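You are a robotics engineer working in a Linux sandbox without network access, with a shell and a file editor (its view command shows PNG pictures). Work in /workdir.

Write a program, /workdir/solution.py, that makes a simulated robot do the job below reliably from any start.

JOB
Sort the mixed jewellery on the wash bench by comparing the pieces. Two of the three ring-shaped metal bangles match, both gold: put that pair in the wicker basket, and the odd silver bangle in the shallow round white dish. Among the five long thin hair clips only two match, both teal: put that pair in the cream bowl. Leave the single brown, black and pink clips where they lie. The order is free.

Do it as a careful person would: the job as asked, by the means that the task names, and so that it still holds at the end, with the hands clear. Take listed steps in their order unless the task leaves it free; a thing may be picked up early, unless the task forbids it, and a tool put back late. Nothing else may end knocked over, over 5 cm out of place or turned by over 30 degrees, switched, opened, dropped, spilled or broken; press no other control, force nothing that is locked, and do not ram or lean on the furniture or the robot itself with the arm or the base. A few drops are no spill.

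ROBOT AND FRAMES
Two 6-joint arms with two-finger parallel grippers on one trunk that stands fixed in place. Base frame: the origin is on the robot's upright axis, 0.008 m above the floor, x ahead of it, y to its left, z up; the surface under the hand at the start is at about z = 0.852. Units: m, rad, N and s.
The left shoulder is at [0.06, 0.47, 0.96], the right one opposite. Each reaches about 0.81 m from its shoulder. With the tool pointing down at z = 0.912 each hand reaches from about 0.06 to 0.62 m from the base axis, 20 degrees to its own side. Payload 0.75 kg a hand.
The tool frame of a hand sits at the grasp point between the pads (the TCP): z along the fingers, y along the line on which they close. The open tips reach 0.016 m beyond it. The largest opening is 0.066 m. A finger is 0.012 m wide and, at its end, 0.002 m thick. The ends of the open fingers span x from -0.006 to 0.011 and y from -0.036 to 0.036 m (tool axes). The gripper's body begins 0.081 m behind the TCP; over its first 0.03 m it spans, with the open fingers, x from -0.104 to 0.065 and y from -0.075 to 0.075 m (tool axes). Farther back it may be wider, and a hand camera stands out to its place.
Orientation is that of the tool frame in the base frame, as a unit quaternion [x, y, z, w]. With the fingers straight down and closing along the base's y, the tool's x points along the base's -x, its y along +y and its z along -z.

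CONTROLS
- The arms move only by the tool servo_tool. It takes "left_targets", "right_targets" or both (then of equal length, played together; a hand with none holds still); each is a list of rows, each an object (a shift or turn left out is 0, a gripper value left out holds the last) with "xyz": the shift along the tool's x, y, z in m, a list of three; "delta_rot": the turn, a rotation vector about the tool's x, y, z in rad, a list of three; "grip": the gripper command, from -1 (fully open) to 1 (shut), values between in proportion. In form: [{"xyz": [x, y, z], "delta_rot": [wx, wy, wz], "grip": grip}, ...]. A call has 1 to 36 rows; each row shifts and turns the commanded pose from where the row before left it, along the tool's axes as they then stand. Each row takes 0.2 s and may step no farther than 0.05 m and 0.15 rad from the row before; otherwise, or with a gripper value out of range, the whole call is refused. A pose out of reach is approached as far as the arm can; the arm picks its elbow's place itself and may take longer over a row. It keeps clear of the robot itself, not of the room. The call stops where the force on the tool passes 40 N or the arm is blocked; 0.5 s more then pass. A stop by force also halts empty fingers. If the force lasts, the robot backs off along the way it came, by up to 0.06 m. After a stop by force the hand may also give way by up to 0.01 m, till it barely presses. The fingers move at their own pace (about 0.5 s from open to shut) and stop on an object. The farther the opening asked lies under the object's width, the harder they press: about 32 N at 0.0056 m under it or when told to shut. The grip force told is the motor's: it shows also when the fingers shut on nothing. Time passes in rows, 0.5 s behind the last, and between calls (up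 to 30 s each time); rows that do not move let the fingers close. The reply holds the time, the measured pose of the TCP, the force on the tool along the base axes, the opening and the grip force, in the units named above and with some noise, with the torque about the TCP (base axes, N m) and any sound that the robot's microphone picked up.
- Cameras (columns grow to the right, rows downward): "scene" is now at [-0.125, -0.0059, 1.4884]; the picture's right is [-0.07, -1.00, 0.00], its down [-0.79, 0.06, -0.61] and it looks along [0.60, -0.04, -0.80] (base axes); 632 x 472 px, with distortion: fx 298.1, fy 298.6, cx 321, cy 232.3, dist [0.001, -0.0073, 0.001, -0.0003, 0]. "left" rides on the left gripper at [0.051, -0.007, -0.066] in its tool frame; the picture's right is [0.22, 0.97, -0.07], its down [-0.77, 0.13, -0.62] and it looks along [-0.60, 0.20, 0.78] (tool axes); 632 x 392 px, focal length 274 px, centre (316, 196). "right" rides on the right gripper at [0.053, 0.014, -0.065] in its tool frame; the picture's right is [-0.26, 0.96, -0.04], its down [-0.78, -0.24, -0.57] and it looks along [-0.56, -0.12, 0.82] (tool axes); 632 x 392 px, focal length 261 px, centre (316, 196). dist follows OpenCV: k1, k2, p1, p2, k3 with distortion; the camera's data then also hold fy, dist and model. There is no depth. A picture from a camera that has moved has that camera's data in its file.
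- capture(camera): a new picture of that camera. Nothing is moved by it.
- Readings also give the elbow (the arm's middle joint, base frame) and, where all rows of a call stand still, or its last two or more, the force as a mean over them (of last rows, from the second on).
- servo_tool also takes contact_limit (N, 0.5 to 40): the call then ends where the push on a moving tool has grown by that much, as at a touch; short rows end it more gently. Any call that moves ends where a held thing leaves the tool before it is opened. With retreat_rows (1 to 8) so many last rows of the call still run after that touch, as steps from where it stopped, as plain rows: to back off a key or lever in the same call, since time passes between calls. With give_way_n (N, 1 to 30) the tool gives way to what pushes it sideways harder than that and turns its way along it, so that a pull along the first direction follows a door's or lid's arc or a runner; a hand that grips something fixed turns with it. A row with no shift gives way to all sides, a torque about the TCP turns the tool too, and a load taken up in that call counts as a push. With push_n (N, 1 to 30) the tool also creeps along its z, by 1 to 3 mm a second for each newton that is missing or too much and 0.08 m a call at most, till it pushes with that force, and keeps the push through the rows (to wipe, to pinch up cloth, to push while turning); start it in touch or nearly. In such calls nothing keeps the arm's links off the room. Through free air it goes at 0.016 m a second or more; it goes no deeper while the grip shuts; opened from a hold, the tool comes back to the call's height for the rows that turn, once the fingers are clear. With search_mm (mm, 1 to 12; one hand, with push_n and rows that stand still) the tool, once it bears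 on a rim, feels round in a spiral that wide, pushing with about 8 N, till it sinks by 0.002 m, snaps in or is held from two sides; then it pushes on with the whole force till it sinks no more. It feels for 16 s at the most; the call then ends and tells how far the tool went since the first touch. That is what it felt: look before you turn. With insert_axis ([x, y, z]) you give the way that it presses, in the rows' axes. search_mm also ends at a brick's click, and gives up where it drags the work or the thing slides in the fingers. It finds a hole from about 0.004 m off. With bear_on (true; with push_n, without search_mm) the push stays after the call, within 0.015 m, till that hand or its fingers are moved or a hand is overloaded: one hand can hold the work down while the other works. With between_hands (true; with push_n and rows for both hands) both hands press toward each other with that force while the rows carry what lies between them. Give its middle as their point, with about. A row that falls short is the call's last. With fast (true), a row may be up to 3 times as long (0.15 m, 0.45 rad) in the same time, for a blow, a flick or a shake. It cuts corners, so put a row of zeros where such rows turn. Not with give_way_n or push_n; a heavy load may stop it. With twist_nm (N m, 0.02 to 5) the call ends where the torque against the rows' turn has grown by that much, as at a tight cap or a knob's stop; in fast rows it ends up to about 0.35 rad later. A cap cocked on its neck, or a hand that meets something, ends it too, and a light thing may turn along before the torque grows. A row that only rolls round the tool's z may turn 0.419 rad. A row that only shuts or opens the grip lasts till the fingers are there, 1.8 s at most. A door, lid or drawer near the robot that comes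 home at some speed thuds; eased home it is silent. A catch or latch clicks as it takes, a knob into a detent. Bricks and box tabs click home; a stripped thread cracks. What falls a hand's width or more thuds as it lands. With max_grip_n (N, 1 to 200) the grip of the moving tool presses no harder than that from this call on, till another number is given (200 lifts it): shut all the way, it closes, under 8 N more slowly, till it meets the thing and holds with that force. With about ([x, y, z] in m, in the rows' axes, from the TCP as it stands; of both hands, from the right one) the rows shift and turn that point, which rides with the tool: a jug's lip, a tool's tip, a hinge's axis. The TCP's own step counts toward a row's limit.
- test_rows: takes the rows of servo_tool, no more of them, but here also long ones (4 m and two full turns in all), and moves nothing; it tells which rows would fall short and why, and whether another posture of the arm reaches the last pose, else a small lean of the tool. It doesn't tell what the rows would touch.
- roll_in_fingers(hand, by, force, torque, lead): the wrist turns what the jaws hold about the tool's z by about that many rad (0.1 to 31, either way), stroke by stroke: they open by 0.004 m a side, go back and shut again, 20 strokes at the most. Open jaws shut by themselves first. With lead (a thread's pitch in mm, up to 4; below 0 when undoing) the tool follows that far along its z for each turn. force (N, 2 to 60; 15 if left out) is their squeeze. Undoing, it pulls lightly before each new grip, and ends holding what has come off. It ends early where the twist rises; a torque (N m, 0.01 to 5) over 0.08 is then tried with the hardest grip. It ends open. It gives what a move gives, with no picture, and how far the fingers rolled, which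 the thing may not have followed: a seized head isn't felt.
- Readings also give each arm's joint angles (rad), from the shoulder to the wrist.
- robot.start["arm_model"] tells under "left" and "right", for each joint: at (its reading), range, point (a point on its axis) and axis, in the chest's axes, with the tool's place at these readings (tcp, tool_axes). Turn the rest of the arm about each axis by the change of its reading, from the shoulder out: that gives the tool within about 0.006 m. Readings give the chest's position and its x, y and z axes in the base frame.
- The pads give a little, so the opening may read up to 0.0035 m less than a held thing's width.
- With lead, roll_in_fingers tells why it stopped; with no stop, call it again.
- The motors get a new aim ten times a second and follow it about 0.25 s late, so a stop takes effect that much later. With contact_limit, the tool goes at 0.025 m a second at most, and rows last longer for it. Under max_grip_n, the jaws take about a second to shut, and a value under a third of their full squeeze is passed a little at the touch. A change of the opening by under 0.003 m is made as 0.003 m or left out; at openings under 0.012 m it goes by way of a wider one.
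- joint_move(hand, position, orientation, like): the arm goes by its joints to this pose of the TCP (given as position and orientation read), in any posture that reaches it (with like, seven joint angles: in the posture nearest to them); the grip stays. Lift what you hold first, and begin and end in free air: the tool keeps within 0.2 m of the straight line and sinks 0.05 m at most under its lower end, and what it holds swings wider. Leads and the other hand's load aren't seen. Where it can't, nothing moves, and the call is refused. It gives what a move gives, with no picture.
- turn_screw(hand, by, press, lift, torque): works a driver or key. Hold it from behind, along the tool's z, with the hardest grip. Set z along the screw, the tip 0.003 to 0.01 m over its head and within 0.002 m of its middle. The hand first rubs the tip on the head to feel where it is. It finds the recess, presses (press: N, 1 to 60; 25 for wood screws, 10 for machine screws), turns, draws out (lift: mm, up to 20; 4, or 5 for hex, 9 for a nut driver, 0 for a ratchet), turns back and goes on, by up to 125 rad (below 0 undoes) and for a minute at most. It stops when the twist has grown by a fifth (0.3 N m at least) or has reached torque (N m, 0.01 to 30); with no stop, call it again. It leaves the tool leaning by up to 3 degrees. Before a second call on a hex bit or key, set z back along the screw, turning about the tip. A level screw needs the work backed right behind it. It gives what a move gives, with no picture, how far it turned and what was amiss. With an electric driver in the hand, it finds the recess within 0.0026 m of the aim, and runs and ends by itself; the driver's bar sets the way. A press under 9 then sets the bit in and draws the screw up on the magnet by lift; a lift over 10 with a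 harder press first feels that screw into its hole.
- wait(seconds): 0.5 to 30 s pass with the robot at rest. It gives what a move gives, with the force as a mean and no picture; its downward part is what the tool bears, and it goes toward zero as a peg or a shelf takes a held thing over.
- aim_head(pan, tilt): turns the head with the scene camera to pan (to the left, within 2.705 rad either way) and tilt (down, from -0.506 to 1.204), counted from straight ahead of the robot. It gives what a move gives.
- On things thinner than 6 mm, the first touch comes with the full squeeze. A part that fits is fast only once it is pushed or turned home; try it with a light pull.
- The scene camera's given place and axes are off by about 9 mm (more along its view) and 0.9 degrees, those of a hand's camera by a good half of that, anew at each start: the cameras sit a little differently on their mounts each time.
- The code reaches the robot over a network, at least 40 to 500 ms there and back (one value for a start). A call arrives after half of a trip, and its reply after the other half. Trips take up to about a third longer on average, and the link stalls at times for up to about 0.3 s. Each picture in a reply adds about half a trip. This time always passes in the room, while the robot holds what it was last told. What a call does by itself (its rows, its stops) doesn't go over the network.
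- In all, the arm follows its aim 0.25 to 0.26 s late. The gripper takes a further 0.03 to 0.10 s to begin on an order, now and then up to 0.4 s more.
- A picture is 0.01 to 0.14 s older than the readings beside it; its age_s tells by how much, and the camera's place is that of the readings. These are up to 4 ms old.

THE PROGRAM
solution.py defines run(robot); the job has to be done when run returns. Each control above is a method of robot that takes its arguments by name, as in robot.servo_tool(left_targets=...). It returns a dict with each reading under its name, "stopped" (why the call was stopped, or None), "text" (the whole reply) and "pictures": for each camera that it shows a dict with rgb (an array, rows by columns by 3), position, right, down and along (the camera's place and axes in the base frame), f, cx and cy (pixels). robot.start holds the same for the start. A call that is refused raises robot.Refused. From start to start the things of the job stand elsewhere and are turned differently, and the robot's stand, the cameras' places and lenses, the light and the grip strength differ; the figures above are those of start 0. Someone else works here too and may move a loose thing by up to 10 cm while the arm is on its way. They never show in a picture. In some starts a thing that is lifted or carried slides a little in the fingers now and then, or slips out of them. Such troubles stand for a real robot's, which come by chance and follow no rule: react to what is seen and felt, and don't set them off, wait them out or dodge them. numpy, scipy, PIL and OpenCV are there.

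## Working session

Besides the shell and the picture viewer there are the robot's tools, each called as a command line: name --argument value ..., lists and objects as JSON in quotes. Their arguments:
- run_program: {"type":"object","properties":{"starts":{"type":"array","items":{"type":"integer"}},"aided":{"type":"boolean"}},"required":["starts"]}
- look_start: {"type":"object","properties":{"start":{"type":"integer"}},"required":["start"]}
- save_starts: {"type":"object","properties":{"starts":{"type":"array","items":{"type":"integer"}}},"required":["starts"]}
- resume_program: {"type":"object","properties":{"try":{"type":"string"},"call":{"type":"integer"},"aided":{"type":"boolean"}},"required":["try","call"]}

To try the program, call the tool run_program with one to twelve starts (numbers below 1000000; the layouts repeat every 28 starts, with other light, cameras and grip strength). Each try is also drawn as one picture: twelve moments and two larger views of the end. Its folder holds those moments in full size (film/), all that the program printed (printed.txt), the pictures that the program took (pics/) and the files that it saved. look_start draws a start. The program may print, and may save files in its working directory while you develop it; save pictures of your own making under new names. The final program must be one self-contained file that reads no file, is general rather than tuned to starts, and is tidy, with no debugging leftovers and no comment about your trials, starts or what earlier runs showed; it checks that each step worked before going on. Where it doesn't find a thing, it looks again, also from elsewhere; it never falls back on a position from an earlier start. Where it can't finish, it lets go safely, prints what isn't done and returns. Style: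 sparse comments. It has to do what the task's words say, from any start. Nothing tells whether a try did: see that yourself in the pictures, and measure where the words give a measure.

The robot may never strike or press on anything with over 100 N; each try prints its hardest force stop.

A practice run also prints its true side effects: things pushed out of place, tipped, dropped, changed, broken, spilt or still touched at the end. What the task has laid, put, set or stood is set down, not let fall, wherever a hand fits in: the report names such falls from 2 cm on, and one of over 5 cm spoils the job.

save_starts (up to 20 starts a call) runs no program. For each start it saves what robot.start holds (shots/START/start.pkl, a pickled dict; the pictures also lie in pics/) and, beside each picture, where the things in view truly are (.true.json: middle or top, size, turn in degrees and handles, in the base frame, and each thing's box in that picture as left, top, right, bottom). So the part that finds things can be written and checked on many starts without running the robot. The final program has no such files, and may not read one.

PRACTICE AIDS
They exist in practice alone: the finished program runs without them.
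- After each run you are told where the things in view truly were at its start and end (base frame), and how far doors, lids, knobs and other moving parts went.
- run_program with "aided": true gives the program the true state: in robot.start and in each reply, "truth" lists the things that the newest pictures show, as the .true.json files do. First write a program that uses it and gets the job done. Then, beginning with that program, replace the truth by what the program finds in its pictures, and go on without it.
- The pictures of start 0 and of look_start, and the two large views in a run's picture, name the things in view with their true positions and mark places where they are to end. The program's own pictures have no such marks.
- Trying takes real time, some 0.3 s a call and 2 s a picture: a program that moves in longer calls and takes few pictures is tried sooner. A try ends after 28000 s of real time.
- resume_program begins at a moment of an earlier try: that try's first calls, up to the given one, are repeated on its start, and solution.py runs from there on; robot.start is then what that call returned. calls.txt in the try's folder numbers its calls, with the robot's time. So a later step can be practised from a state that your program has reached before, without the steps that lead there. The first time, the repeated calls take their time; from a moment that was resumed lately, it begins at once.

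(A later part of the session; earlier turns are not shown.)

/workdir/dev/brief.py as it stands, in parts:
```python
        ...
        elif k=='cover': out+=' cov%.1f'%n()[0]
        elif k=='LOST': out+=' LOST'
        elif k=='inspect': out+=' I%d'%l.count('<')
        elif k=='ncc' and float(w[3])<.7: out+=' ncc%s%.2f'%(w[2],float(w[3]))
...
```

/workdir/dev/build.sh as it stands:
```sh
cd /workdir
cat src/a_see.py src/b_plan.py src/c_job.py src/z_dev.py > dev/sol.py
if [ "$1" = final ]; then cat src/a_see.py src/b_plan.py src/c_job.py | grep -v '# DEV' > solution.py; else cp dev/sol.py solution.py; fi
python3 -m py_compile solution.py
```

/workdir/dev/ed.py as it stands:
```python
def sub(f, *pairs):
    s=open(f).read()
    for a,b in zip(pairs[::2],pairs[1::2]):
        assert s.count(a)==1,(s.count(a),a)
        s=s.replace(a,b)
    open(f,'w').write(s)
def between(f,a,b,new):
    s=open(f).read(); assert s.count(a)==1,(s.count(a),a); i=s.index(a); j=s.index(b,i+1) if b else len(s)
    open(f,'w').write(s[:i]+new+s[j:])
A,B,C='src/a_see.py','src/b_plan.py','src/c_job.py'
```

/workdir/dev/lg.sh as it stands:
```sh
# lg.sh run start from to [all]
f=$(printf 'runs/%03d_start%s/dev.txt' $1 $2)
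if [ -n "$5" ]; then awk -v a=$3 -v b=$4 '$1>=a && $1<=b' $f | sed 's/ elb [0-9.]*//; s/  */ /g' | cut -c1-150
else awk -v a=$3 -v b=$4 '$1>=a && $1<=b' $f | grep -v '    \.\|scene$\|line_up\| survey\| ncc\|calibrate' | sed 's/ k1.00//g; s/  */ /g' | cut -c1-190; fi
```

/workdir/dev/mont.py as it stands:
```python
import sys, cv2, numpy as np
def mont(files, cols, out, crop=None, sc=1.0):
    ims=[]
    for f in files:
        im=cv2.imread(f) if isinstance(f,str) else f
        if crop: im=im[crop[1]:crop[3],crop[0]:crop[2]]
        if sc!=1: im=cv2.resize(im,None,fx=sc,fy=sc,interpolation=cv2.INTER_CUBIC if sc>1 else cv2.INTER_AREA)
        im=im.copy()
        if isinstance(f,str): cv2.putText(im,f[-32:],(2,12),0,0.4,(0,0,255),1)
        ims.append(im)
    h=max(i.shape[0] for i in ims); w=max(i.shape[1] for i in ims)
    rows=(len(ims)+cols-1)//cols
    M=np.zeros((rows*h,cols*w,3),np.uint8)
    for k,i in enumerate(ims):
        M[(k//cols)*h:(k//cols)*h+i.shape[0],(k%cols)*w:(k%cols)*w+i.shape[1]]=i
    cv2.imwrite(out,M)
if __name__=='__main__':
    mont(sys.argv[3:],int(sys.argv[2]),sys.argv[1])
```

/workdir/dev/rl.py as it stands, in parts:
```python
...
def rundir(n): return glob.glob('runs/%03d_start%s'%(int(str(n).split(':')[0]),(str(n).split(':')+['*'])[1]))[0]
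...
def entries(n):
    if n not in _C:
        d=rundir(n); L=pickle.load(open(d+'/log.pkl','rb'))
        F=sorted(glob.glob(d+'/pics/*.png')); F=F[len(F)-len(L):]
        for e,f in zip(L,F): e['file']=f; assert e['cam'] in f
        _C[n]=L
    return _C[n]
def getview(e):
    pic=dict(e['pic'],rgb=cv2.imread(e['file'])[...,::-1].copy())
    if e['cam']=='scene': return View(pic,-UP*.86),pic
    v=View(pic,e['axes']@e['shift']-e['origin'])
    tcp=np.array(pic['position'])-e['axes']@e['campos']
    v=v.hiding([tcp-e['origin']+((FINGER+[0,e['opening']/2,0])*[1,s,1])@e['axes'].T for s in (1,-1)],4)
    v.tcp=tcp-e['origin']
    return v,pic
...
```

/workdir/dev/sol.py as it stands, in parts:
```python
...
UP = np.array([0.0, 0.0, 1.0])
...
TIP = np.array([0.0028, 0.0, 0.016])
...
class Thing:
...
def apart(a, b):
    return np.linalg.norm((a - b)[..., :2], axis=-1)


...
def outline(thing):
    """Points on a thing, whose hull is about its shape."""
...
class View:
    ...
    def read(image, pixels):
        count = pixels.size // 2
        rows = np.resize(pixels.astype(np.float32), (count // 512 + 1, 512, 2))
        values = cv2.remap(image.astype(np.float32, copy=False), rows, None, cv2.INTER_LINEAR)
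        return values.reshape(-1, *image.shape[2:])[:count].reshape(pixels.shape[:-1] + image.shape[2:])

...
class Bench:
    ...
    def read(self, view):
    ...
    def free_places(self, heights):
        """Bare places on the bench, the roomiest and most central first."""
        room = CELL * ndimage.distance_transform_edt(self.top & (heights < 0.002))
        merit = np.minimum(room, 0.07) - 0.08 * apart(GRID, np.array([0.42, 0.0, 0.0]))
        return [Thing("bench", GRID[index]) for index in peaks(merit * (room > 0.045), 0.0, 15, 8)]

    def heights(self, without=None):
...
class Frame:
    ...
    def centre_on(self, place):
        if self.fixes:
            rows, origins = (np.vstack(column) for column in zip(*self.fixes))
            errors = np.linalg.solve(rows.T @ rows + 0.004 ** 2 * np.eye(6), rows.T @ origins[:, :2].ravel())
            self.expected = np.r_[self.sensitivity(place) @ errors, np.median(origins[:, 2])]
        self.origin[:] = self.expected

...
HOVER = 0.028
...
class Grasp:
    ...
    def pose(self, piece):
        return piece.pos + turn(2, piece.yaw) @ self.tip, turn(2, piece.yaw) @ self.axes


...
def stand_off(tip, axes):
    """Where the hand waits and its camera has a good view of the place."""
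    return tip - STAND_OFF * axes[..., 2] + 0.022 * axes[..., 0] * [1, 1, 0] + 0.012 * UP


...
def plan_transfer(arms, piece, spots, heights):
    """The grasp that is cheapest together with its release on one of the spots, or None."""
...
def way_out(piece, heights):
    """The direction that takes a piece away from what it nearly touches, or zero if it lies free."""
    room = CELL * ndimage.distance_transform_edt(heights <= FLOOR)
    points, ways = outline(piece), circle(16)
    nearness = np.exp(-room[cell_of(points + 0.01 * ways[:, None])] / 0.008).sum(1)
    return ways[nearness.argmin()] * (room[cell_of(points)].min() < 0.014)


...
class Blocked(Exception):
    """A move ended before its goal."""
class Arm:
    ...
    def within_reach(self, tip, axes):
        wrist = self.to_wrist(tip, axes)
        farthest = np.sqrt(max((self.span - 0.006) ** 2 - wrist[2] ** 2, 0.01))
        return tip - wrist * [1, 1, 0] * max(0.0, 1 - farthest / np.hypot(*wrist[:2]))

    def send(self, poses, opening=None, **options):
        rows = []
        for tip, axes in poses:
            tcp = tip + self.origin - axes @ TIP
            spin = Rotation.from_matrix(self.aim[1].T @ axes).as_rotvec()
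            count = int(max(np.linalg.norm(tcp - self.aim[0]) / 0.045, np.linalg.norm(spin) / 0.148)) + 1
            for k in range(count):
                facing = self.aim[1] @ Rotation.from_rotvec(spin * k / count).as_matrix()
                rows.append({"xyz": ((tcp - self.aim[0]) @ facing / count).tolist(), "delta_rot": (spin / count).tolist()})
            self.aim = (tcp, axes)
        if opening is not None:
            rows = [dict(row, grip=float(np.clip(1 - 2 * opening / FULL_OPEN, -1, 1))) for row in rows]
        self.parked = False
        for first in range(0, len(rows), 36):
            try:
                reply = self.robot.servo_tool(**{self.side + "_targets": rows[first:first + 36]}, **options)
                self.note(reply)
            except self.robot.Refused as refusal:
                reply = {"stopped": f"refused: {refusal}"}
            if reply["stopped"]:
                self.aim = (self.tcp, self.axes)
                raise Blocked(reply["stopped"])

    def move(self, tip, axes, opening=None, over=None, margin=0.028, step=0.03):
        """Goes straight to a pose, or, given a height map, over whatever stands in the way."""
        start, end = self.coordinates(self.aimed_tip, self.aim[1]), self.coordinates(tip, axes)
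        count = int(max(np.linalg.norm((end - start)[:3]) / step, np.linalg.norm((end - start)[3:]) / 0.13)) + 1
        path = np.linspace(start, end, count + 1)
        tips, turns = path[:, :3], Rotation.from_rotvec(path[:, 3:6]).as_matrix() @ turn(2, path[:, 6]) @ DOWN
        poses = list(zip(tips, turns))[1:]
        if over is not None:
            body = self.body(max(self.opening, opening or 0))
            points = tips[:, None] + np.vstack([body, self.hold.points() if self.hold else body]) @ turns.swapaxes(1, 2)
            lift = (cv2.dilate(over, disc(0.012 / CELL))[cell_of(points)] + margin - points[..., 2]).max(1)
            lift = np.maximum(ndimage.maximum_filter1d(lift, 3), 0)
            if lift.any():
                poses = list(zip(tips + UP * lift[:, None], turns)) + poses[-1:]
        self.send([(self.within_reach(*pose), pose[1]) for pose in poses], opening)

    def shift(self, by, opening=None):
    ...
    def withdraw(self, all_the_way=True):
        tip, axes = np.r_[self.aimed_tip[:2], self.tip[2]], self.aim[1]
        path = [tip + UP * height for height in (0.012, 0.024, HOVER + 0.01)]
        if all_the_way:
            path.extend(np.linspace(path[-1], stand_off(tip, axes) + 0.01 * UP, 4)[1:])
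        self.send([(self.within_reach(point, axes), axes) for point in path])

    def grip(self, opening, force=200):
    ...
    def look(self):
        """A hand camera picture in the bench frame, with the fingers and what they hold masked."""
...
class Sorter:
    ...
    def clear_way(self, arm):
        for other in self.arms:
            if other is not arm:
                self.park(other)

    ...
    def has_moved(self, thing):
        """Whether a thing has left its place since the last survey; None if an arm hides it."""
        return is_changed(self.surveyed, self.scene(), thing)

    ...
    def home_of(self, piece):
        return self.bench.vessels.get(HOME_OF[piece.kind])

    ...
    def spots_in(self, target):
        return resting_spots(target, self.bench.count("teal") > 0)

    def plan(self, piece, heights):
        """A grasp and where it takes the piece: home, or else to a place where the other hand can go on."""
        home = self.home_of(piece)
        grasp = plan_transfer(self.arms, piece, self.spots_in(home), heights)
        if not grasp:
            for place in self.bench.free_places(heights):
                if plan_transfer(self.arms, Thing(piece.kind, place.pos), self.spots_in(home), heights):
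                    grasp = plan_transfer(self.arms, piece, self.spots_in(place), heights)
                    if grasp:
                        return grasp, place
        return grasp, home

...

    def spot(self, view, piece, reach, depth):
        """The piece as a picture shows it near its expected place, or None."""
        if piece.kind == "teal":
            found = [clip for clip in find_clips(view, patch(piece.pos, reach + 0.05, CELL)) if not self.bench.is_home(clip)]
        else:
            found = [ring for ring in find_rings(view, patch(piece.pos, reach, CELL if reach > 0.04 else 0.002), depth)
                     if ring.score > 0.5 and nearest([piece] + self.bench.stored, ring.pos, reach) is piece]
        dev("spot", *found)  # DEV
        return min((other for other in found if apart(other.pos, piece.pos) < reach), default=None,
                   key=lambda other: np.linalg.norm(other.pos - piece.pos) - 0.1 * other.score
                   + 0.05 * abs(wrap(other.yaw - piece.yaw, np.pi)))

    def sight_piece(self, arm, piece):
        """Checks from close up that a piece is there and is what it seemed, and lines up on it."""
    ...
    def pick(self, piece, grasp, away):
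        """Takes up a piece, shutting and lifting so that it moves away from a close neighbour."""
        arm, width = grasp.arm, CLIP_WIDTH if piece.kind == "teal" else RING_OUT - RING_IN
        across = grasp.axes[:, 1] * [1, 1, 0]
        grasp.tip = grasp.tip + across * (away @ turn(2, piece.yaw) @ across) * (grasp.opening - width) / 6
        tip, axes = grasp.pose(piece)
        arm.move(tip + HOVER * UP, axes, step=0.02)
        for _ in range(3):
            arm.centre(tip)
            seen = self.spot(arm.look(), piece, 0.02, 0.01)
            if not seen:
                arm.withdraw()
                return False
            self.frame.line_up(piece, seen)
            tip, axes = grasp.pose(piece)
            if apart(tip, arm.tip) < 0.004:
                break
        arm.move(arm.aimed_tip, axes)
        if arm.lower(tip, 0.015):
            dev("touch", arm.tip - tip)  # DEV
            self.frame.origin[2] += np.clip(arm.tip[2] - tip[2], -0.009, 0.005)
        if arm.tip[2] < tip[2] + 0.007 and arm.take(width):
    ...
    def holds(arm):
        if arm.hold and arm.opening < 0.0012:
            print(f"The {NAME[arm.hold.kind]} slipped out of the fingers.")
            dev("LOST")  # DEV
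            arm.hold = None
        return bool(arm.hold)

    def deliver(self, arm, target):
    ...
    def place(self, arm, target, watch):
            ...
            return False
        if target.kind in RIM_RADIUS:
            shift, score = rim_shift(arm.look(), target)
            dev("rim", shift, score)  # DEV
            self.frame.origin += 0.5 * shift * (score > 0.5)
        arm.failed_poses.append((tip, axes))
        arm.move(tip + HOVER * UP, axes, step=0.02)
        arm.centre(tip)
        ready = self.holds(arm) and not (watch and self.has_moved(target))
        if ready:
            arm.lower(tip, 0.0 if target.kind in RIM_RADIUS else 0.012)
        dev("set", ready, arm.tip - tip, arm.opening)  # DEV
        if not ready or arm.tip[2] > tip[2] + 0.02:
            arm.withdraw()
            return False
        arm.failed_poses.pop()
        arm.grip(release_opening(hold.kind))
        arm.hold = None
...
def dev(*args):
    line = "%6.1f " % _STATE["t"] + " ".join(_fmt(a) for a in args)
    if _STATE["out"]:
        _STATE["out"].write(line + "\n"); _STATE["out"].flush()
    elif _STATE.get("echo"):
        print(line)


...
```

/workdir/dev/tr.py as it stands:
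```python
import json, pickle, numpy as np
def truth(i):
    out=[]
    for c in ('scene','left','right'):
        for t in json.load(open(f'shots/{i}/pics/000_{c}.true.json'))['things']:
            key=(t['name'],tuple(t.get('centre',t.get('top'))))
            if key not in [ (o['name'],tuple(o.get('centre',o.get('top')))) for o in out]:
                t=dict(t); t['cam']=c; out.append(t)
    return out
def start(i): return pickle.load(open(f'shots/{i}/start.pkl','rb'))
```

```bash
cd /workdir && sed -n 333,440p src/a_see.py; python3 dev/brief.py 19:39
```

```text
                         for k in (inner, outer))
        score = blur(within / np.prod(inner) - (whole - within) / (np.prod(outer) - np.prod(inner)), 1.0) / 2
        index = np.unravel_index(score.argmax(), score.shape)
        if score[index] > best[0]:
            best = (float(score[index]), turn(2, angle)[:, :2] @ (np.array(index) - (n - 1) / 2) * step, angle)
    return best


def fill_jaws(teal, step):
    """Closes the gap that shows between the jaws of a clip on its side."""
    return cv2.morphologyEx(teal.astype(np.uint8), cv2.MORPH_CLOSE, disc(0.006 / step)) > 0


def teal_cover(view, bowl):
    """How much teal shows in the bowl, in units of one clip's top."""
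    points = patch(bowl.pos + UP * 0.02, 0.07, 0.001)
    teal = fill_jaws(view.at(view.teal * view.seen, points) > 0.5, 0.001) & (apart(points, bowl.pos) < 0.052)
    return teal.sum() * 0.001 ** 2 / (CLIP_LENGTH * CLIP_WIDTH)


def find_clips(view, area):
    """Teal rods of a clip's size that lie at the places of a grid."""
    lift, step = UP * CLIP_HEIGHT / 2, 0.0015
    teal = view.teal * view.seen
    labels, _ = ndimage.label(view.at(teal, area + lift) > 0.5)
    sizes = np.bincount(labels.ravel()) * (area[1, 0, 0] - area[0, 0, 0]) ** 2
    clips = []
    for label in 1 + np.flatnonzero((sizes[1:] > 2e-4) & (sizes[1:] < 6e-3)):
        blob = area[labels == label]
        middle = blob.mean(0)
        points, size = patch(middle, 0.11, step), view.pixel_size(middle)
        value = view.at(2 * teal - view.seen * ~view.glare, points + lift)
        value[fill_jaws(value > 0, step)] = 1
        half, taken = (CLIP_LENGTH / 2, 0.0065 + size), list(clips)
        for _ in range(3):
            for clip in taken:
                value[on_clip(clip, points, 0.003 + 3 * size) & (value > 0)] = 0
            _, _, yaw = best_box(value, step, half, 0.012, np.radians(np.arange(0, 180, 6)))
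            score, offset, yaw = best_box(value, step, half, 0.012, yaw + np.radians(np.arange(-4, 5)))
            clip = Thing("teal", middle + offset, yaw, score=score)
            if score < 0.3 or value[on_clip(clip, points, 0)].mean() < 0.25:
                break
            centre_clip(clip, points, value)
            clip.tint = float(np.median(view.at(view.blue - view.log[..., 1], points[on_clip(clip, points, 0) & (value > 0)] + lift)))  # DEV
            taken.append(clip)
            if on_clip(clip, blob, 0).any():
                clips.append(clip)
    return sorted(clips, key=lambda clip: -clip.score)


def on_clip(clip, points, margin):
    local = np.abs((points - clip.pos) @ turn(2, clip.yaw))
    return (local[..., 0] < CLIP_LENGTH / 2 + margin) & (local[..., 1] < CLIP_WIDTH / 2 + margin)


def centre_clip(clip, points, value):
    """Lays a clip's axis on the middle line of its teal strip."""
    axes = turn(2, clip.yaw)
    local = (points - clip.pos) @ axes
    strip = np.abs(local[..., 1]) < 0.015
    slices = []
    for along in np.arange(-0.042, 0.043, 0.006):
        cut = strip & (np.abs(local[..., 0] - along) < 0.003)
        if cut.any() and np.abs(value[cut]).mean() > 0.85 and 0.2 < (value[cut] > 0).mean() < 0.8:
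            slices.append((along, local[..., 1][cut & (value > 0)].mean()))
    if len(slices) >= 5:
        along, across = np.array(slices).T
        slope = np.median([(across[j] - across[i]) / (along[j] - along[i])
                           for i, j in itertools.combinations(range(len(along)), 2)])
        clip.pos = clip.pos + axes[:, 1] * np.median(across - slope * along)
        clip.yaw += np.arctan(slope)


def rim_contrast(view, places, radii, gap):
    """How clearly circles part a pale inside from a darker outside."""
    out = circle(40)
    pale = np.dstack([view.blue, view.seen])
    inner, outer, deep = (view.at(pale, places[:, None] + out * radius[:, None, None])
                          for radius in (radii - gap, radii + gap, radii * 0.75))
    seen = inner[..., 1] * outer[..., 1] > 0.98
    inside = np.where(deep[..., 1] > 0.99, np.minimum(inner[..., 0], deep[..., 0] + 0.4), inner[..., 0])
    return (np.tanh((inside - outer[..., 0]) / 0.35) * seen).mean(1) / np.maximum(0.15 + 0.85 * seen.mean(1), 0.45)


def find_rims(view, area, kind, count):
    """Pale round vessels of about the size of the given kind that stand at the places of a grid."""
    step, lift, radius = area[1, 0, 0] - area[0, 0, 0], UP * RIM_HEIGHT[kind], RIM_RADIUS[kind]
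    coarse = np.array([rim_contrast(view, row + lift, np.full(len(row), radius), 0.011) for row in area])
    found = []
    for index in peaks(coarse, 0.25, int(0.04 / step), count):
        fit = np.r_[area[index][:2], radius]
        for gap in (0.007, max(0.002, 1.5 * view.pixel_size(area[index]))):
            fit, score = climb(lambda f: rim_contrast(view, f * [1, 1, 0] + lift, f[:, 2], gap), fit, (0.002, 0.0007))
        vessel = Thing(kind, fit * [1, 1, 0], scale=(fit[2] - view.pixel_size(area[index])) / radius, score=score)
        points = vessel.pos + lift + np.vstack([circle(24) * fit[2] * part for part in (0.3, 0.6, 0.8)])
        points = points[view.sees(points)]
        if 0.74 < vessel.scale < 1.16 and score > 0.45 and len(points):
            vessel.tint = float(np.median(view.at(view.cool, points)))
            found.append(vessel)
    return sorted(found, key=lambda vessel: -vessel.score)


def rim_shift(view, vessel):
    """How far from its expected place a close picture shows a vessel's rim, and how clearly."""
    out = circle(72)
    radius, top = RIM_RADIUS[vessel.kind] * vessel.scale, vessel.pos + UP * RIM_HEIGHT[vessel.kind] * vessel.scale

    def match(field, shifts, gap):
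== runs/019_start39
8 gold 0.302,0.288 l p0 r0 c0.07 .87 .88 .85 T-1,0,1 shut7 rel0.1 set0,-2,-1 .78
72 gold 0.439,0.212 l p0 r0 c0.43 .87 NONE
88 gold 0.407,0.262 l p0 r0 c0.28 .88 .82 .84 T1,0,4 shut4 rel0.2 set1,-1,-4 .78
149 teal 0.516,-0.191 r p0 r-8 c1.86 .84 .72 .75 T-1,0,-1 shut12 rel0.4 rim2,-2,-5(0.59) set0,2,12 cov1.5
207 teal 0.373,-0.293 r p0 r0 c4.07 .82 .75 .79 T-1,1,1 shut12 rel3.8 rim-1,-4,0(0.61) set-2,1,3 cov2.8
270 silver 0.517,-0.107 r p47 r8 c9.85 .82
276 silver 0.509,-0.107 l p41 r-8 c7.79 .79 .82 .82 .82 T-40,42,8 shut4 rel4.2 rim-4,-2,-2(0.25) set-35,26,13 .66
```

```bash
cd /workdir && sh dev/lg.sh 19 39 268 400 a | head -90
```

```text
 270.8 . r 17 [ 0.2545 -0.4494 1.0693] lag [ 4.5 0.4 -1.3] F [11.5, 2.3, 6.4] 0.0659 
 270.8 pic 40 scene
 270.8 survey <bowl 0.381,-0.121,0.000 y0 k1.08 s0.88 t-0.01> <dish 0.567,0.093,0.000 y0 k0.98 s0.97 t0.00> <basket 0.380,0.074,0.000 y5 k1.01 s0.60 t
 270.8 grasp <silver 0.517,-0.107,0.000 y0 k1.00 s0.76 t-0.00> right 47 8 0.026 9.852 dish
 276.9 . r 16 [ 0.4918 -0.1844 0.9409] lag [0.8 0.8 8.3] F [3.3, 0.8, 6.0] 0.0259 
 276.9 pic 41 right {ngle 0.506,-0.107,0.000 y-85 t0}
 276.9 spot <silver 0.497,-0.102,-0.022 y0 k1.00 s0.82 t0.04>
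 276.9 pic 42 scene
 276.9 ncc silver 0.9978 1
 276.9 line_up [-0.0206 0.0045 -0.022 ] [-0.0123 -0.0063 0.8388]
 276.9 grasp <silver 0.509,-0.107,0.000 y0 k1.00 s0.76 t-0.00> left 41 -8 0.026 7.79 dish
 283.2 . r 16 [ 0.2552 -0.4497 1.0499] lag [5.2 0. 1.1] F [10.8, 1.9, 4.6] 0.0659 
 288.4 . l 21 [ 0.4763 -0.0389 0.919 ] lag [-1.6 2.2 3.1] F [-13.1, 15.7, 0.7] 0.0259 
 288.4 pic 43 left {ngle 0.518,-0.112,0.022 y-85 t0}
 288.4 spot <silver 0.513,-0.121,0.019 y0 k1.00 s0.79 t0.07> <silver 0.523,-0.146,0.005 y0 k1.00 s0.67 t-0.01>
 288.4 pic 44 scene
 288.4 ncc silver 0.9983 0.9932
 288.4 line_up [-0.0078 -0.0102 -0.0027] [-0.0081 -0.021 0.8582]
 291.6 . l 5 [ 0.5223 -0.1031 0.8932] lag [0.9 0. 1.7] F [-15.0, 17.1, -0.9] 0.0259 
 292.6 . l 1 [ 0.5234 -0.1046 0.8926] lag [-2.3 4.7 1.1] F [-6.9, 7.7, 1.8] 0.0259 
 293.7 . l 1 [ 0.5234 -0.1046 0.8927] lag [-5.4 9.3 1.2] F [-5.6, 7.6, 2.1] 0.0259 
 294.7 . l 1 [ 0.5234 -0.1045 0.8924] lag [-8.6 14. 0.9] F [-5.5, 8.1, 2.5] 0.0259 
 294.7 pic 45 left {ngle 0.514,-0.097,0.003 y-85 t0}
 294.7 spot <silver 0.513,-0.106,0.000 y0 k1.00 s0.82 t0.10>
 294.7 line_up [-0.0038 -0.0099 -0.0027] [-0.004 -0.0207 0.8582]
 296.3 . l 1 [ 0.5234 -0.1045 0.8924] lag [-15.9 18.5 0.9] F [-5.5, 7.3, 3.1] 0.0259 
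 296.3 pic 46 left {ngle 0.510,-0.097,0.003 y-85 t0}
 296.3 spot <silver 0.509,-0.107,-0.000 y0 k1.00 s0.82 t0.10>
 296.3 line_up [-0.0037 -0.01 -0.0028] [-0.004 -0.0208 0.8581]
 296.3 pic 47 left {ngle 0.510,-0.097,0.003 y-85 t0}
 296.3 spot <silver 0.509,-0.107,0.000 y0 k1.00 s0.82 t0.11>
 296.3 line_up [-0.0034 -0.01 -0.0028] [-0.0037 -0.0208 0.8581]
 298.8 . l 1 [ 0.5047 -0.082 0.87 ] lag [-17.3 20.1 -21.3] F [21.7, -25.5, -0.2] 0.0259 
 299.9 . l 1 [ 0.5046 -0.0817 0.8717] lag [-19.4 22.5 -17.1] F [-9.8, 11.3, -5.0] 0.0259 
 301.0 . l 1 [ 0.5053 -0.0827 0.8748] lag [-18.8 21.5 -10.8] F [-11.3, 15.1, -2.7] 0.0259 
 302.0 . l 1 [ 0.5071 -0.0848 0.8772] lag [-17.1 19.6 -2.2] F [3.6, -3.5, 3.4] 0.0259 
 303.0 . l 1 [ 0.4912 -0.0666 0.8714] lag [-15.8 18.2 -9.7] F [17.0, -19.1, 3.5] 0.0259 
 303.0 touch [-0.0397 0.0425 0.008 ]
 305.1 . l 2 [ 0.4878 -0.0654 0.871 ] lag [-19.2 19.3 -10.1] F [0.1, 0.5, -0.9] 0.008 
 306.1 . l 1 [ 0.4879 -0.0653 0.871 ] lag [-19.1 19.4 -7.6] F [-9.9, 12.5, -2.1] 0.008 
 307.1 . l 1 [ 0.4879 -0.0653 0.871 ] lag [-19.1 19.4 -5.1] F [-5.8, 8.1, 1.1] 0.008 
 308.2 . l 1 [ 0.4879 -0.0653 0.871 ] lag [-19.1 19.4 -2.6] F [-11.1, 12.3, 0.8] 0.008 
 309.2 . l 1 [ 0.4883 -0.0657 0.8711] lag [-18.7 19. -0. ] F [-13.3, 16.1, 2.2] 0.008 
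 310.2 . l 1 [ 0.4894 -0.0667 0.8719] lag [-17.7 18.1 3.2] F [-4.2, 6.4, 3.8] 0.008 
 311.3 . l 1 [ 0.4895 -0.0669 0.8716] lag [-17.6 17.9 5.4] F [-6.8, 9.5, 5.3] 0.008 
 312.3 . l 1 [ 0.4898 -0.0675 0.8715] lag [-17.3 17.3 7.8] F [-13.9, 16.8, 6.0] 0.008 
 313.6 . l 1 [ 0.4763 -0.0542 0.8722] lag [-13.5 13.5 2.6] F [14.5, -16.5, 7.0] 0.0082 
 315.1 . l 2 [ 0.4752 -0.0537 0.8725] lag [-14.6 14. 2.9] F [11.3, -11.6, 6.0] 0.0035 
 315.1 shut 0.0035
 316.5 . l 3 [ 0.4697 -0.0476 0.8821] lag [-19.7 19.5 -28. ] F [-1.1, 2.8, -9.5] 0.0035 
 316.5 pic 48 scene
 316.5 release 4.19 [0. 0. 0.0183] [-31.5701 16. ]
 319.9 . l 9 [0.493 0.1213 0.951 ] lag [-18.9 16. -15.7] F [14.1, -15.4, -1.3] 0.0035 
 319.9 pic 49 scene
 319.9 pic 50 left {ngle 0.386,0.125,0.006 y-169 t0} {ngle 0.492,0.123,0.053 y-81 t17} {dish 0.561,0.095,0.000 y-94 t0}
 319.9 rim [-0.0035 -0.002 -0.0025] 0.2513
 322.8 . l 5 [0.5531 0.1218 0.9187] lag [-22.8 18. 0.4] F [-16.1, 13.2, -0.6] 0.0035 
 322.8 pic 51 scene
 324.4 . l 1 [0.5552 0.1197 0.9099] lag [-22.7 17.9 -0.4] F [-14.7, 14.6, -0.1] 0.0035 
 325.4 . l 1 [0.5585 0.1171 0.9067] lag [-21.5 17.4 4.4] F [-13.4, 12.8, 3.5] 0.0035 
 326.5 . l 1 [0.541 0.13 0.9035] lag [-17.4 13. -7.1] F [13.4, -15.3, 4.1] 0.0035 
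 326.5 set True [-0.035 0.0262 0.0132] 0.0035
 327.9 . l 2 [0.5376 0.131 0.9007] lag [-20.7 13.9 -9.9] F [8.7, -12.7, 2.0] 0.0134 
 330.0 . l 6 [0.4792 0.1335 0.9717] lag [-15.3 14.3 -15.4] F [12.2, -14.1, 0.4] 0.0138 
 331.7 . l 2 [0.4776 0.1341 0.9716] lag [-16.8 14.9 -15.5] F [9.3, -10.2, -2.1] 0.0659 
 331.7 pic 52 left {ngle 0.386,0.125,0.006 y-169 t0} {ngle 0.541,0.133,0.027 y-73 t0} {dish 0.557,0.096,0.000 y-97 t0}
 331.7 spot <silver 0.567,0.118,0.013 y0 k1.00 s0.66 t-0.11> <silver 0.590,0.102,-0.002 y0 k1.00 s0.53 t-0.05>
 335.5 . l 11 [0.2359 0.4646 1.0698] lag [-14.2 14.9 -1.2] F [8.3, -0.8, 4.6] 0.0659 
 335.5 pic 53 scene
 335.5 survey <bowl 0.381,-0.121,0.000 y0 k1.08 s0.87 t-0.01> <dish 0.562,0.092,0.000 y0 k0.98 s0.95 t-0.01> <basket 0.371,0.116,0.000 y5 k0.98 s0.54 
```

```bash
cd /workdir && ls dev | tr '\n' ' '; echo; python3 dev/brief.py 17 18 19 | grep '==\|silver' | cut -c1-150; cat dev/t_sv.py | head -60
```

```text
O.npy R.txt brief.py build.sh ed.py exp1.py exp2.py exp_grip.py exp_grip2.py exp_grip3.py exp_grip4.py exp_grip5.py feat.py fing.py forces.py forces2.py grip_view.py lg.sh m0.png m1.png mont.py ov.py rl.py sol.py sol_old.py t_all.py t_area.py t_bask.py t_bask2.py t_bench.py t_bf.py t_bk.py t_c.py t_c2.py t_cal.py t_depth.py t_dim.py t_dim2.py t_edge.py t_fp.py t_h.py t_held.py t_hm.py t_mask.py t_mv.py t_ncc.py t_ph.py t_plan.py t_press.py t_rim.py t_ring.py t_scene.py t_sv.py t_tilt.py t_tint.py t_wedge.py t_x.py tr.py 
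== runs/017_start11
250 silver 0.532,-0.113 l p47 r-16 c9.53 .73 .67 T2,-2,6 shut4 rel4.2 rim2,-13,0(0.36) set0,-4,9 .62
== runs/017_start13
207 silver 0.560,-0.098, r p47 r-8 c15.4 .77 .77 T-2,2,2 shut6 rel9.6 rim0,6,-4(0.81) set2,2,4 .65
== runs/017_start17
277 silver 0.552,-0.101 r p47 r-8 c7.68 .72 .58 T3,0,4 shut5 rel5.7 rim8,-11,8(0.52) set-1,0,-2 .59
== runs/018_start14
208 silver 0.533,-0.123 r p47 r0 c6.94 .67
214 silver 0.541,-0.123, r p47 r8 c7.25 .64 .53 .51 .53 T2,1,2 shut6 rel4.8 rim-2,-6,-3(0.52) set2,-2,0 NONE .86
== runs/018_start16
251 silver 0.558,-0.024 l p41 r-8 c4.30 .74 .59 NONE
268 silver 0.560,-0.022 l p41 r-8 c4.65 .74 .54 NONE
287 silver 0.560,-0.022 l p35 r-16 c4.76 .73 .63 .59 .58 T-6,5,18
311 silver 0.559,-0.023 l p41 r-8 c4.74 .80 .63 .64 .51 T5,6,10 shut5 rel2.6 rim-6,0,-2(0.71) set-1,-2,1 .60
== runs/018_start18
234 silver 0.535,-0.040 l p47 r-16 c6.02 .80 .74 .54 .72 T0,0,-1 shut5 rel3.0 rim6,0,6(0.48) set1,-1,6 .74
== runs/018_start20
199 silver 0.517,-0.083 l p47 r8 c6.10 .83 .66 T0,-4,7 shut5 rel3.1 rim-4,-6,7(0.69) set0,0,0 .78
== runs/018_start21
206 silver 0.493,-0.080 r p41 r0 c4.95 .80 .72 T2,0,4 shut6 rel3.6 rim-7,-6,5(0.79) set0,-1,1 .58
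== runs/018_start22
236 silver 0.554,-0.122 r p47 r0 c8.68 .79 .74 .75 T0,1,-2 shut4 rel6.3 rim-2,3,3(0.52) set1,-1,0 .56
== runs/018_start23
185 silver 0.539,-0.116 r p41 r0 c6.55 .81 .81 T1,1,2 shut3 rel5.0 rim0,2,-3(0.84) set0,-1,-3 .66
== runs/018_start24
188 silver 0.523,-0.025 l p35 r0 c5.24 .83 .84 T1,-1,5 shut3 rel3.2 rim5,3,-1(0.57) set0,0,-2 .75
== runs/018_start25
192 silver 0.535,-0.225 r p35 r0 c3.99 .83 .81 .78 T0,1,2 shut5 rel3.0 rim8,2,1(0.46) set2,0,0 .71
== runs/018_start26
269 silver 0.565,0.009 l p41 r0 c10.4 .56
275 silver 0.586,-0.023 l p41 r-16 c7.32 NONE I1
289 silver 0.565,0.010 l p41 r0 c10.4 NONE I1
305 silver 0.566,0.010 l p35 r8 c9.85 .75 .56 .55 .55 T4,0,18
336 silver 0.566,0.010, l p35 r8 c4.28 .80 .65 .62 .65 T5,-1,6 shut4 rel2.6 rim-3,7,-3(0.75) set0,0,0 .76
== runs/018_start27
241 silver 0.475,-0.107 r p41 r0 c7.96 .80 .72 .66 T1,1,0 shut5 rel5.2 STOP@277.7 LOST
282 silver 0.472,-0.106 r p41 r0 c7.09 .82 .71 .65 .68 T2,0,-1 shut4 rel5.1 rim6,-2,-2(0.86) set1,0,0 .63
== runs/019_start29
186 silver 0.526,-0.113 r p47 r0 c8.60 .83 .83 T-1,1,1 shut5 rel6.6 rim-2,-5,0(0.81) set0,1,0 .69
== runs/019_start30
248 silver 0.479,-0.196 r p35 r0 c4.20 .86 .77 T0,2,2 shut8 rel3.1 rim-6,4,0(0.84) set0,0,1 .74
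== runs/019_start31
208 silver 0.503,-0.073 l p41 r-8 c5.18 .87 NONE
222 silver 0.521,-0.142 r p41 r0 c7.82 .71 .72 T0,1,2 shut4 rel6.0 rim3,-8,-6(0.78) set1,0,0 .66
== runs/019_start34
203 silver 0.503,-0.203 r p47 r8 c10.5 .73 .71 T2,1,1 shut5 rel8.9 rim-4,-6,2(0.84) set1,0,1 NONE .87 I0
== runs/019_start36
227 silver 0.477,-0.119 l p28 r-24 c7.14 .82 .82 T0,0,1 shut4 rel2.7 rim-4,-3,-2(0.64) set0,0,0 .84
== runs/019_start38
153 silver 0.561,-0.075 l p47 r-8 c6.03 .76 .79 T3,-4,4 shut4 rel2.4 rim0,0,-2(0.85) set1,1,1 .71 I0 I1
== runs/019_start39
270 silver 0.517,-0.107 r p47 r8 c9.85 .82
276 silver 0.509,-0.107 l p41 r-8 c7.79 .79 .82 .82 .82 T-40,42,8 shut4 rel4.2 rim-4,-2,-2(0.25) set-35,26,13 .66
== runs/019_start41
245 silver 0.524,-0.102 r p41 r8 c11.8 .82 .81 .82 T2,1,4 shut6 rel10.3 rim-2,-12,-1(0.64) set1,0,1 .62
== runs/019_start43
162 silver 0.603,-0.034 l p41 r-24 c12 .79 .71 T0,-2,-1 shut6 rel3.0 rim-2,-1,-6(0.77) set-1,-4,-1 .72 I0 I1
== runs/019_start47
203 silver 0.542,-0.079 l p47 r-24 c15.9 .81 .72 .75 T5,-4,1 shut4 rel5.4 rim0,4,0(0.56) set-2,-2,0 .59 I0
== runs/019_start54
290 silver 0.559,0.024 l p35 r-8 c4.53 .74 .81 T1,0,1 shut4 rel2.8 rim2,9,-4(0.69) set2,-1,1 .84
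== runs/019_start73
212 silver 0.544,-0.128 r p47 r-8 c7.02 .72 .74 .67 T0,1,3 shut3 rel4.9 rim8,-10,8(0.48) set2,1,0 .63
# every survey picture of the given runs: loose pieces found now, against the true places
from rl import *
from multiprocessing import Pool
def check(name):
    cv2.setNumThreads(1)
    L=entries(name); b=Bench(); out=[]
    for k,e in enumerate(L):
        if e['cam']!='scene' or not all(e['parked']): continue
        b.loose=[]; b.read(getview(e)[0])
        P=[t for f in L[max(0,k-1):] for t in f['truth'] or [] if t['name'] in('hair clip','hair clip jaw','bangle') and 'centre' in t]
        s=''
        for p in b.loose:
            d=min(apart(p.pos,np.array(t['centre'])) for t in P if (t['name']=='bangle')==(p.kind!='teal'))
            s+=p.kind[0]+('' if d<.04 else '[FP%d '%k+sol._fmt(p)+']')
        out.append(s or '-')
    return name,' '.join(out),'stored',len(b.stored)
if __name__=='__main__':
    for r in Pool(2).map(check,sys.argv[1:]): print(*r)
```

```bash
cd /workdir && cat dev/t_plan.py; cat dev/rl.py; cat dev/R.txt; nproc
```

```text
import sys,time; sys.path[:0]=['dev']
from tr import *
from sol import *; import sol
class R: pass
for i in map(int,sys.argv[1:]):
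    r=R(); r.start=start(i)
    s=Sorter(r); b=s.bench
    v=View(r.start['pictures']['scene'],-UP*.86); t0=time.time(); b.read(v)
    print(i,list(b.vessels),'%.1fs'%(time.time()-t0))
    for p in list(b.loose):
        if HOME_OF[p.kind] not in b.vessels: continue
        t0=time.time()
        g=plan_transfer(s.arms,p,s.spots_for(p.kind),b.heights(without=p))
        if g:
            c,tip,axes=plan_release(g.arm,g.hold,s.spots_for(p.kind),Space(b.heights(without=p),s.spots_for(p.kind).mean(0)))
            print('   ',sol._fmt(p),g.arm.side,'pitch %d roll %d open %.3f cost %.1f rel %.1f'%(np.degrees(g.hold.pitch),np.degrees(np.arcsin(g.axes[2,1])),g.opening,g.cost-c,c),'%.1fs'%(time.time()-t0))
        else: print('   ',sol._fmt(p),'NONE')
import sys,glob,pickle,json; sys.path[:0]=['dev']
from mont import *
from sol import *; import sol
def rundir(n): return glob.glob('runs/%03d_start%s'%(int(str(n).split(':')[0]),(str(n).split(':')+['*'])[1]))[0]
_C={}
def entries(n):
    if n not in _C:
        d=rundir(n); L=pickle.load(open(d+'/log.pkl','rb'))
        F=sorted(glob.glob(d+'/pics/*.png')); F=F[len(F)-len(L):]
        for e,f in zip(L,F): e['file']=f; assert e['cam'] in f
        _C[n]=L
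    return _C[n]
def getview(e):
    pic=dict(e['pic'],rgb=cv2.imread(e['file'])[...,::-1].copy())
    if e['cam']=='scene': return View(pic,-UP*.86),pic
    v=View(pic,e['axes']@e['shift']-e['origin'])
    tcp=np.array(pic['position'])-e['axes']@e['campos']
    v=v.hiding([tcp-e['origin']+((FINGER+[0,e['opening']/2,0])*[1,s,1])@e['axes'].T for s in (1,-1)],4)
    v.tcp=tcp-e['origin']
    return v,pic
def draw(im,v,t,col=(0,0,255)):
    for p in v.project(outline(t)): cv2.circle(im,(int(p[0]),int(p[1])),1,col,-1)
if __name__=='__main__':
    L=entries(sys.argv[1]); ims=[]
    for k in sys.argv[2:]:
        im=cv2.imread(L[int(k)]['file']); cv2.putText(im,k,(4,22),0,.8,(0,0,255),2); ims.append(im)
    mont(ims,2 if len(ims)<5 else 3,'dev/m0.png',sc=1 if len(ims)<5 else .8)
8:1 8:2 8:3 8:6 9:1 9:15 9:17 9:19 10:4 10:5 10:7 10:8 11:10 11:11 11:12 11:9 17:13 17:17 18:14 18:16 18:18 18:20 18:21 18:22 18:23 18:24 18:25 18:26 18:27 19:29 19:30 19:31 19:34 19:36 19:38 19:39 19:41 19:43 19:47 19:54 19:73 
2
```

```bash
cd /workdir && sh dev/build.sh && cat > dev/t_stage.py <<'E'
# direct against staged cost for the silver bangle
from rl import *
from tr import start
import time,re
from multiprocessing import Pool
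class R: pass
def check(name):
    cv2.setNumThreads(1)
    L=entries(name)
    t=[float(l.split()[0]) for l in open(rundir(name)+'/dev.txt') if ' grasp <silver' in l]
    if not t: return name,
    e=[e for e in L if e['cam']=='scene' and all(e['parked']) and e['t']<=t[0]+.06][-1]
    r=R(); r.start=start(0); s=Sorter(r); b=s.bench
    b.read(getview([e for e in L if e['cam']=='scene' and all(e['parked'])][0])[0]); b.loose=[]
    b.read(getview(e)[0])
    p=[p for p in b.loose if p.kind!='teal']
    if not p: return name,
    p=p[0]; p.kind='silver'; h=b.heights(without=p); home=s.home_of(p)
    t0=time.time()
    g=plan_transfer(s.arms,p,s.spots_in(home),h)
    out='%s %s direct %s'%(name,p.pos[:2].round(2),g and '%s p%d %.1f'%(g.arm.side[0],np.degrees(g.hold.pitch),g.cost))
    out+=' %.1fs'%(time.time()-t0)
    res=[]
    for place in b.free_places(h):
        g2=plan_transfer(s.arms,Thing('silver',place.pos),s.spots_in(home),h)
        g1=g2 and plan_transfer(s.arms,p,s.spots_in(place),h)
        if g1: res.append((g1.cost+g2.cost,'%s %s p%d %.1f + %s p%d %.1f'%(place.pos[:2].round(2),g1.arm.side[0],np.degrees(g1.hold.pitch),g1.cost,g2.arm.side[0],np.degrees(g2.hold.pitch),g2.cost)))
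    return out,'|',min(res)[1] if res else None,'%.1fs'%(time.time()-t0)
if __name__=='__main__':
    for r in Pool(2).map(check,sys.argv[1:]): print(*r)
E
python3 dev/t_stage.py 17:11 17:13 17:17 18:14 18:16 18:22 18:26 18:27 19:29 19:34 19:36 19:39 19:41 19:43 19:47 19:73
```

```text
17:11 [ 0.53 -0.11] direct l p47 10.6 0.8s | [0.42 0.23] l p47 6.1 + l p28 3.3 13.0s
17:13 [ 0.56 -0.1 ] direct r p47 13.9 0.9s | [ 0.32 -0.39] r p20 0.8 + r p47 12.8 11.8s
17:17 [ 0.55 -0.1 ] direct r p47 7.6 0.9s | [ 0.37 -0.02] r p20 0.9 + l p28 4.0 13.7s
18:14 [ 0.53 -0.12] direct r p47 7.7 0.9s | [ 0.45 -0.5 ] r p10 0.4 + r p47 7.5 9.7s
18:16 [ 0.56 -0.02] direct l p41 4.7 0.9s | [0.41 0.3 ] l p41 2.4 + l p28 3.2 13.3s
18:22 [ 0.55 -0.12] direct r p47 10.3 0.7s | [ 0.38 -0.21] r p20 0.3 + r p47 10.4 12.1s
18:26 [0.57 0.  ] direct l p35 5.3 0.7s | [0.42 0.36] l p35 2.2 + l p35 3.8 12.3s
18:27 [ 0.47 -0.11] direct r p41 8.0 0.9s | [ 0.28 -0.26] r p0 0.3 + r p41 7.1 13.3s
19:29 [ 0.53 -0.11] direct r p41 9.1 0.9s | [ 0.28 -0.08] r p10 0.6 + l p35 6.2 14.2s
19:34 [ 0.5 -0.2] direct r p41 8.4 0.9s | [ 0.48 -0.06] r p20 0.6 + l p28 7.5 9.5s
19:36 [ 0.48 -0.12] direct l p41 7.3 0.7s | [0.39 0.52] l p47 4.1 + l p20 2.8 10.7s
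19:39 [ 0.52 -0.11] direct l p41 9.5 0.7s | [0.42 0.23] l p47 5.6 + l p28 3.1 11.9s
19:41 [ 0.52 -0.1 ] direct r p47 11.6 0.6s | [ 0.41 -0.36] r p10 0.7 + r p47 10.9 10.8s
19:43 [ 0.6  -0.03] direct l p47 16.3 0.8s | [0.46 0.26] l p35 10.9 + l p41 5.4 9.7s
19:47 [ 0.54 -0.08] direct l p47 9.4 0.9s | [ 0.33 -0.1 ] r p20 1.1 + l p28 4.5 10.4s
19:73 [ 0.54 -0.13] direct r p41 6.5 0.9s | [ 0.36 -0.04] r p20 0.6 + l p28 4.6 12.1s
```

```bash
cd /workdir && cp -r src src_v13 && cat > /tmp/e.py <<'E'
import sys; sys.path.insert(0,'dev')
from ed import *
sub(B,
'''(self.span - 0.006) ** 2''','''(self.span - 0.003) ** 2''',
'''            tcp = tip + self.origin - axes @ TIP
''','''            tcp = self.within_reach(tip, axes) + self.origin - axes @ TIP
''',
'''                reply = {"stopped": f"refused: {refusal}"}
            if reply["stopped"]:
                self.aim = (self.tcp, self.axes)
                raise Blocked(reply["stopped"])
''','''                reply = {"stopped": f"refused: {refusal}"}
            # After a stop or a shortfall, the next rows count from where the hand has got to.
            if reply["stopped"] or "out of reach" in reply["text"]:
                dev("RESYNC", reply.get("text", "")[:150].replace("\\n", " "))  # DEV
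                self.aim = (self.tcp, self.axes)
                raise Blocked(reply["stopped"] or "out of reach")
''',
'''        self.send([(self.within_reach(*pose), pose[1]) for pose in poses], opening)
''','''        self.send(poses, opening)
''',
'''        self.send([(self.within_reach(point, axes), axes) for point in path])
''','''        self.send([(point, axes) for point in path])
''',
'''    def send(self, poses''','''    def reaches(self, tip, axes):
        return apart(self.within_reach(tip + HOVER * UP, axes), tip) == 0

    def send(self, poses''')
between(C,'    def plan(self, piece, heights):','    def spot(self','''    def plan(self, piece, heights, arms):
        """A grasp and where it takes the piece: home, or else to a place where the other hand can go on."""
        home = self.home_of(piece)
        grasp = plan_transfer(arms, piece, self.spots_in(home), heights)
        if grasp:
            return grasp, home
        for place in self.bench.free_places(heights):
            grasp = plan_transfer(arms, piece, self.spots_in(place), heights)
            if grasp and plan_transfer(self.arms, Thing(piece.kind, place.pos), self.spots_in(home), heights):
                return grasp, place
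        return None

    def transfer(self, piece):
        self.frame.centre_on(piece.pos)
        lined_up = []
        for _ in range(5):
            heights = self.bench.heights(without=piece)
            plan = lined_up and self.plan(piece, heights, lined_up) or self.plan(piece, heights, self.arms)
            if not plan:
                return False
            grasp, target = plan
            arm = grasp.arm
            dev("grasp", piece, grasp.arm.side, np.degrees(grasp.hold.pitch), np.degrees(np.arcsin(grasp.axes[2, 1])), grasp.opening, grasp.cost, target.kind)  # DEV
            self.clear_way(arm)
            tip, axes = grasp.pose(piece)
            arm.failed_poses.append((tip, axes))
            arm.move(stand_off(tip, axes), axes, grasp.opening, over=heights)
            expected = self.frame.origin + outline(piece)
            if not self.sight_piece(arm, piece):
                return False
            if apart(self.frame.origin + outline(piece), expected).max() < 0.02 and arm.reaches(*grasp.pose(piece)):
                return self.pick(piece, grasp, way_out(piece, heights)) and self.deliver(arm, target)
            arm.failed_poses.pop()
            lined_up = [arm]
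        return False

''')
sub(C,
'''            seen = self.spot(arm.look(), piece, 0.02, 0.01)
            if not seen:
                arm.withdraw()
                return False
''','''            seen = apart(tip, arm.tip) < 0.008 and self.spot(arm.look(), piece, 0.02, 0.01)
            if not seen:
                dev("give up", arm.tip - tip)  # DEV
                arm.withdraw()
                return False
''',
'''        ready = self.holds(arm) and not (watch and self.has_moved(target))
''','''        ready = self.holds(arm) and apart(tip, arm.tip) < 0.012 and not (watch and self.has_moved(target))
''')
E
python3 /tmp/e.py && sh dev/build.sh && grep -l "out of reach" runs/01[6-9]*/calls.txt | head -30; head -c 600 runs/019_start39/calls.txt
```

```text
1 2.5 s servo_tool
2 3.7 s servo_tool
3 4.1 s capture
4 6.8 s servo_tool
5 8.1 s servo_tool
6 8.4 s capture
7 10.0 s aim_head
8 10.3 s capture
9 14.4 s servo_tool
10 14.7 s capture
11 15.4 s capture
12 17.2 s servo_tool
13 18.2 s servo_tool
14 18.5 s capture
15 19.8 s servo_tool
16 20.1 s capture
17 21.5 s servo_tool
18 22.5 s servo_tool
19 23.5 s servo_tool
20 24.5 s servo_tool
21 25.6 s servo_tool
22 26.6 s servo_tool
23 27.6 s servo_tool
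24 28.6 s servo_tool
25 29.8 s servo_tool
26 30.8 s servo_tool
27 33.3 s servo_tool
28 34.4 s servo_tool
29 35.4 s servo_tool
30 36.4 s servo_tool
31 37.5 
```

```bash
cd /workdir && cat > /tmp/e.py <<'E'
import sys; sys.path.insert(0,'dev')
from ed import *
sub(B,'''                self.aim = (self.tcp, self.axes)
                raise Blocked(reply["stopped"] or "out of reach")
''','''                self.aim = (self.tcp, self.axes)
            if reply["stopped"]:
                raise Blocked(reply["stopped"])
''')
sub('dev/brief.py',"        elif k=='LOST': out+=' LOST'\n","        elif k in('LOST','RESYNC','give'): out+=' '+k+'@'+w[0]\n")
E
python3 /tmp/e.py && sh dev/build.sh
```

```text
(no output)
```

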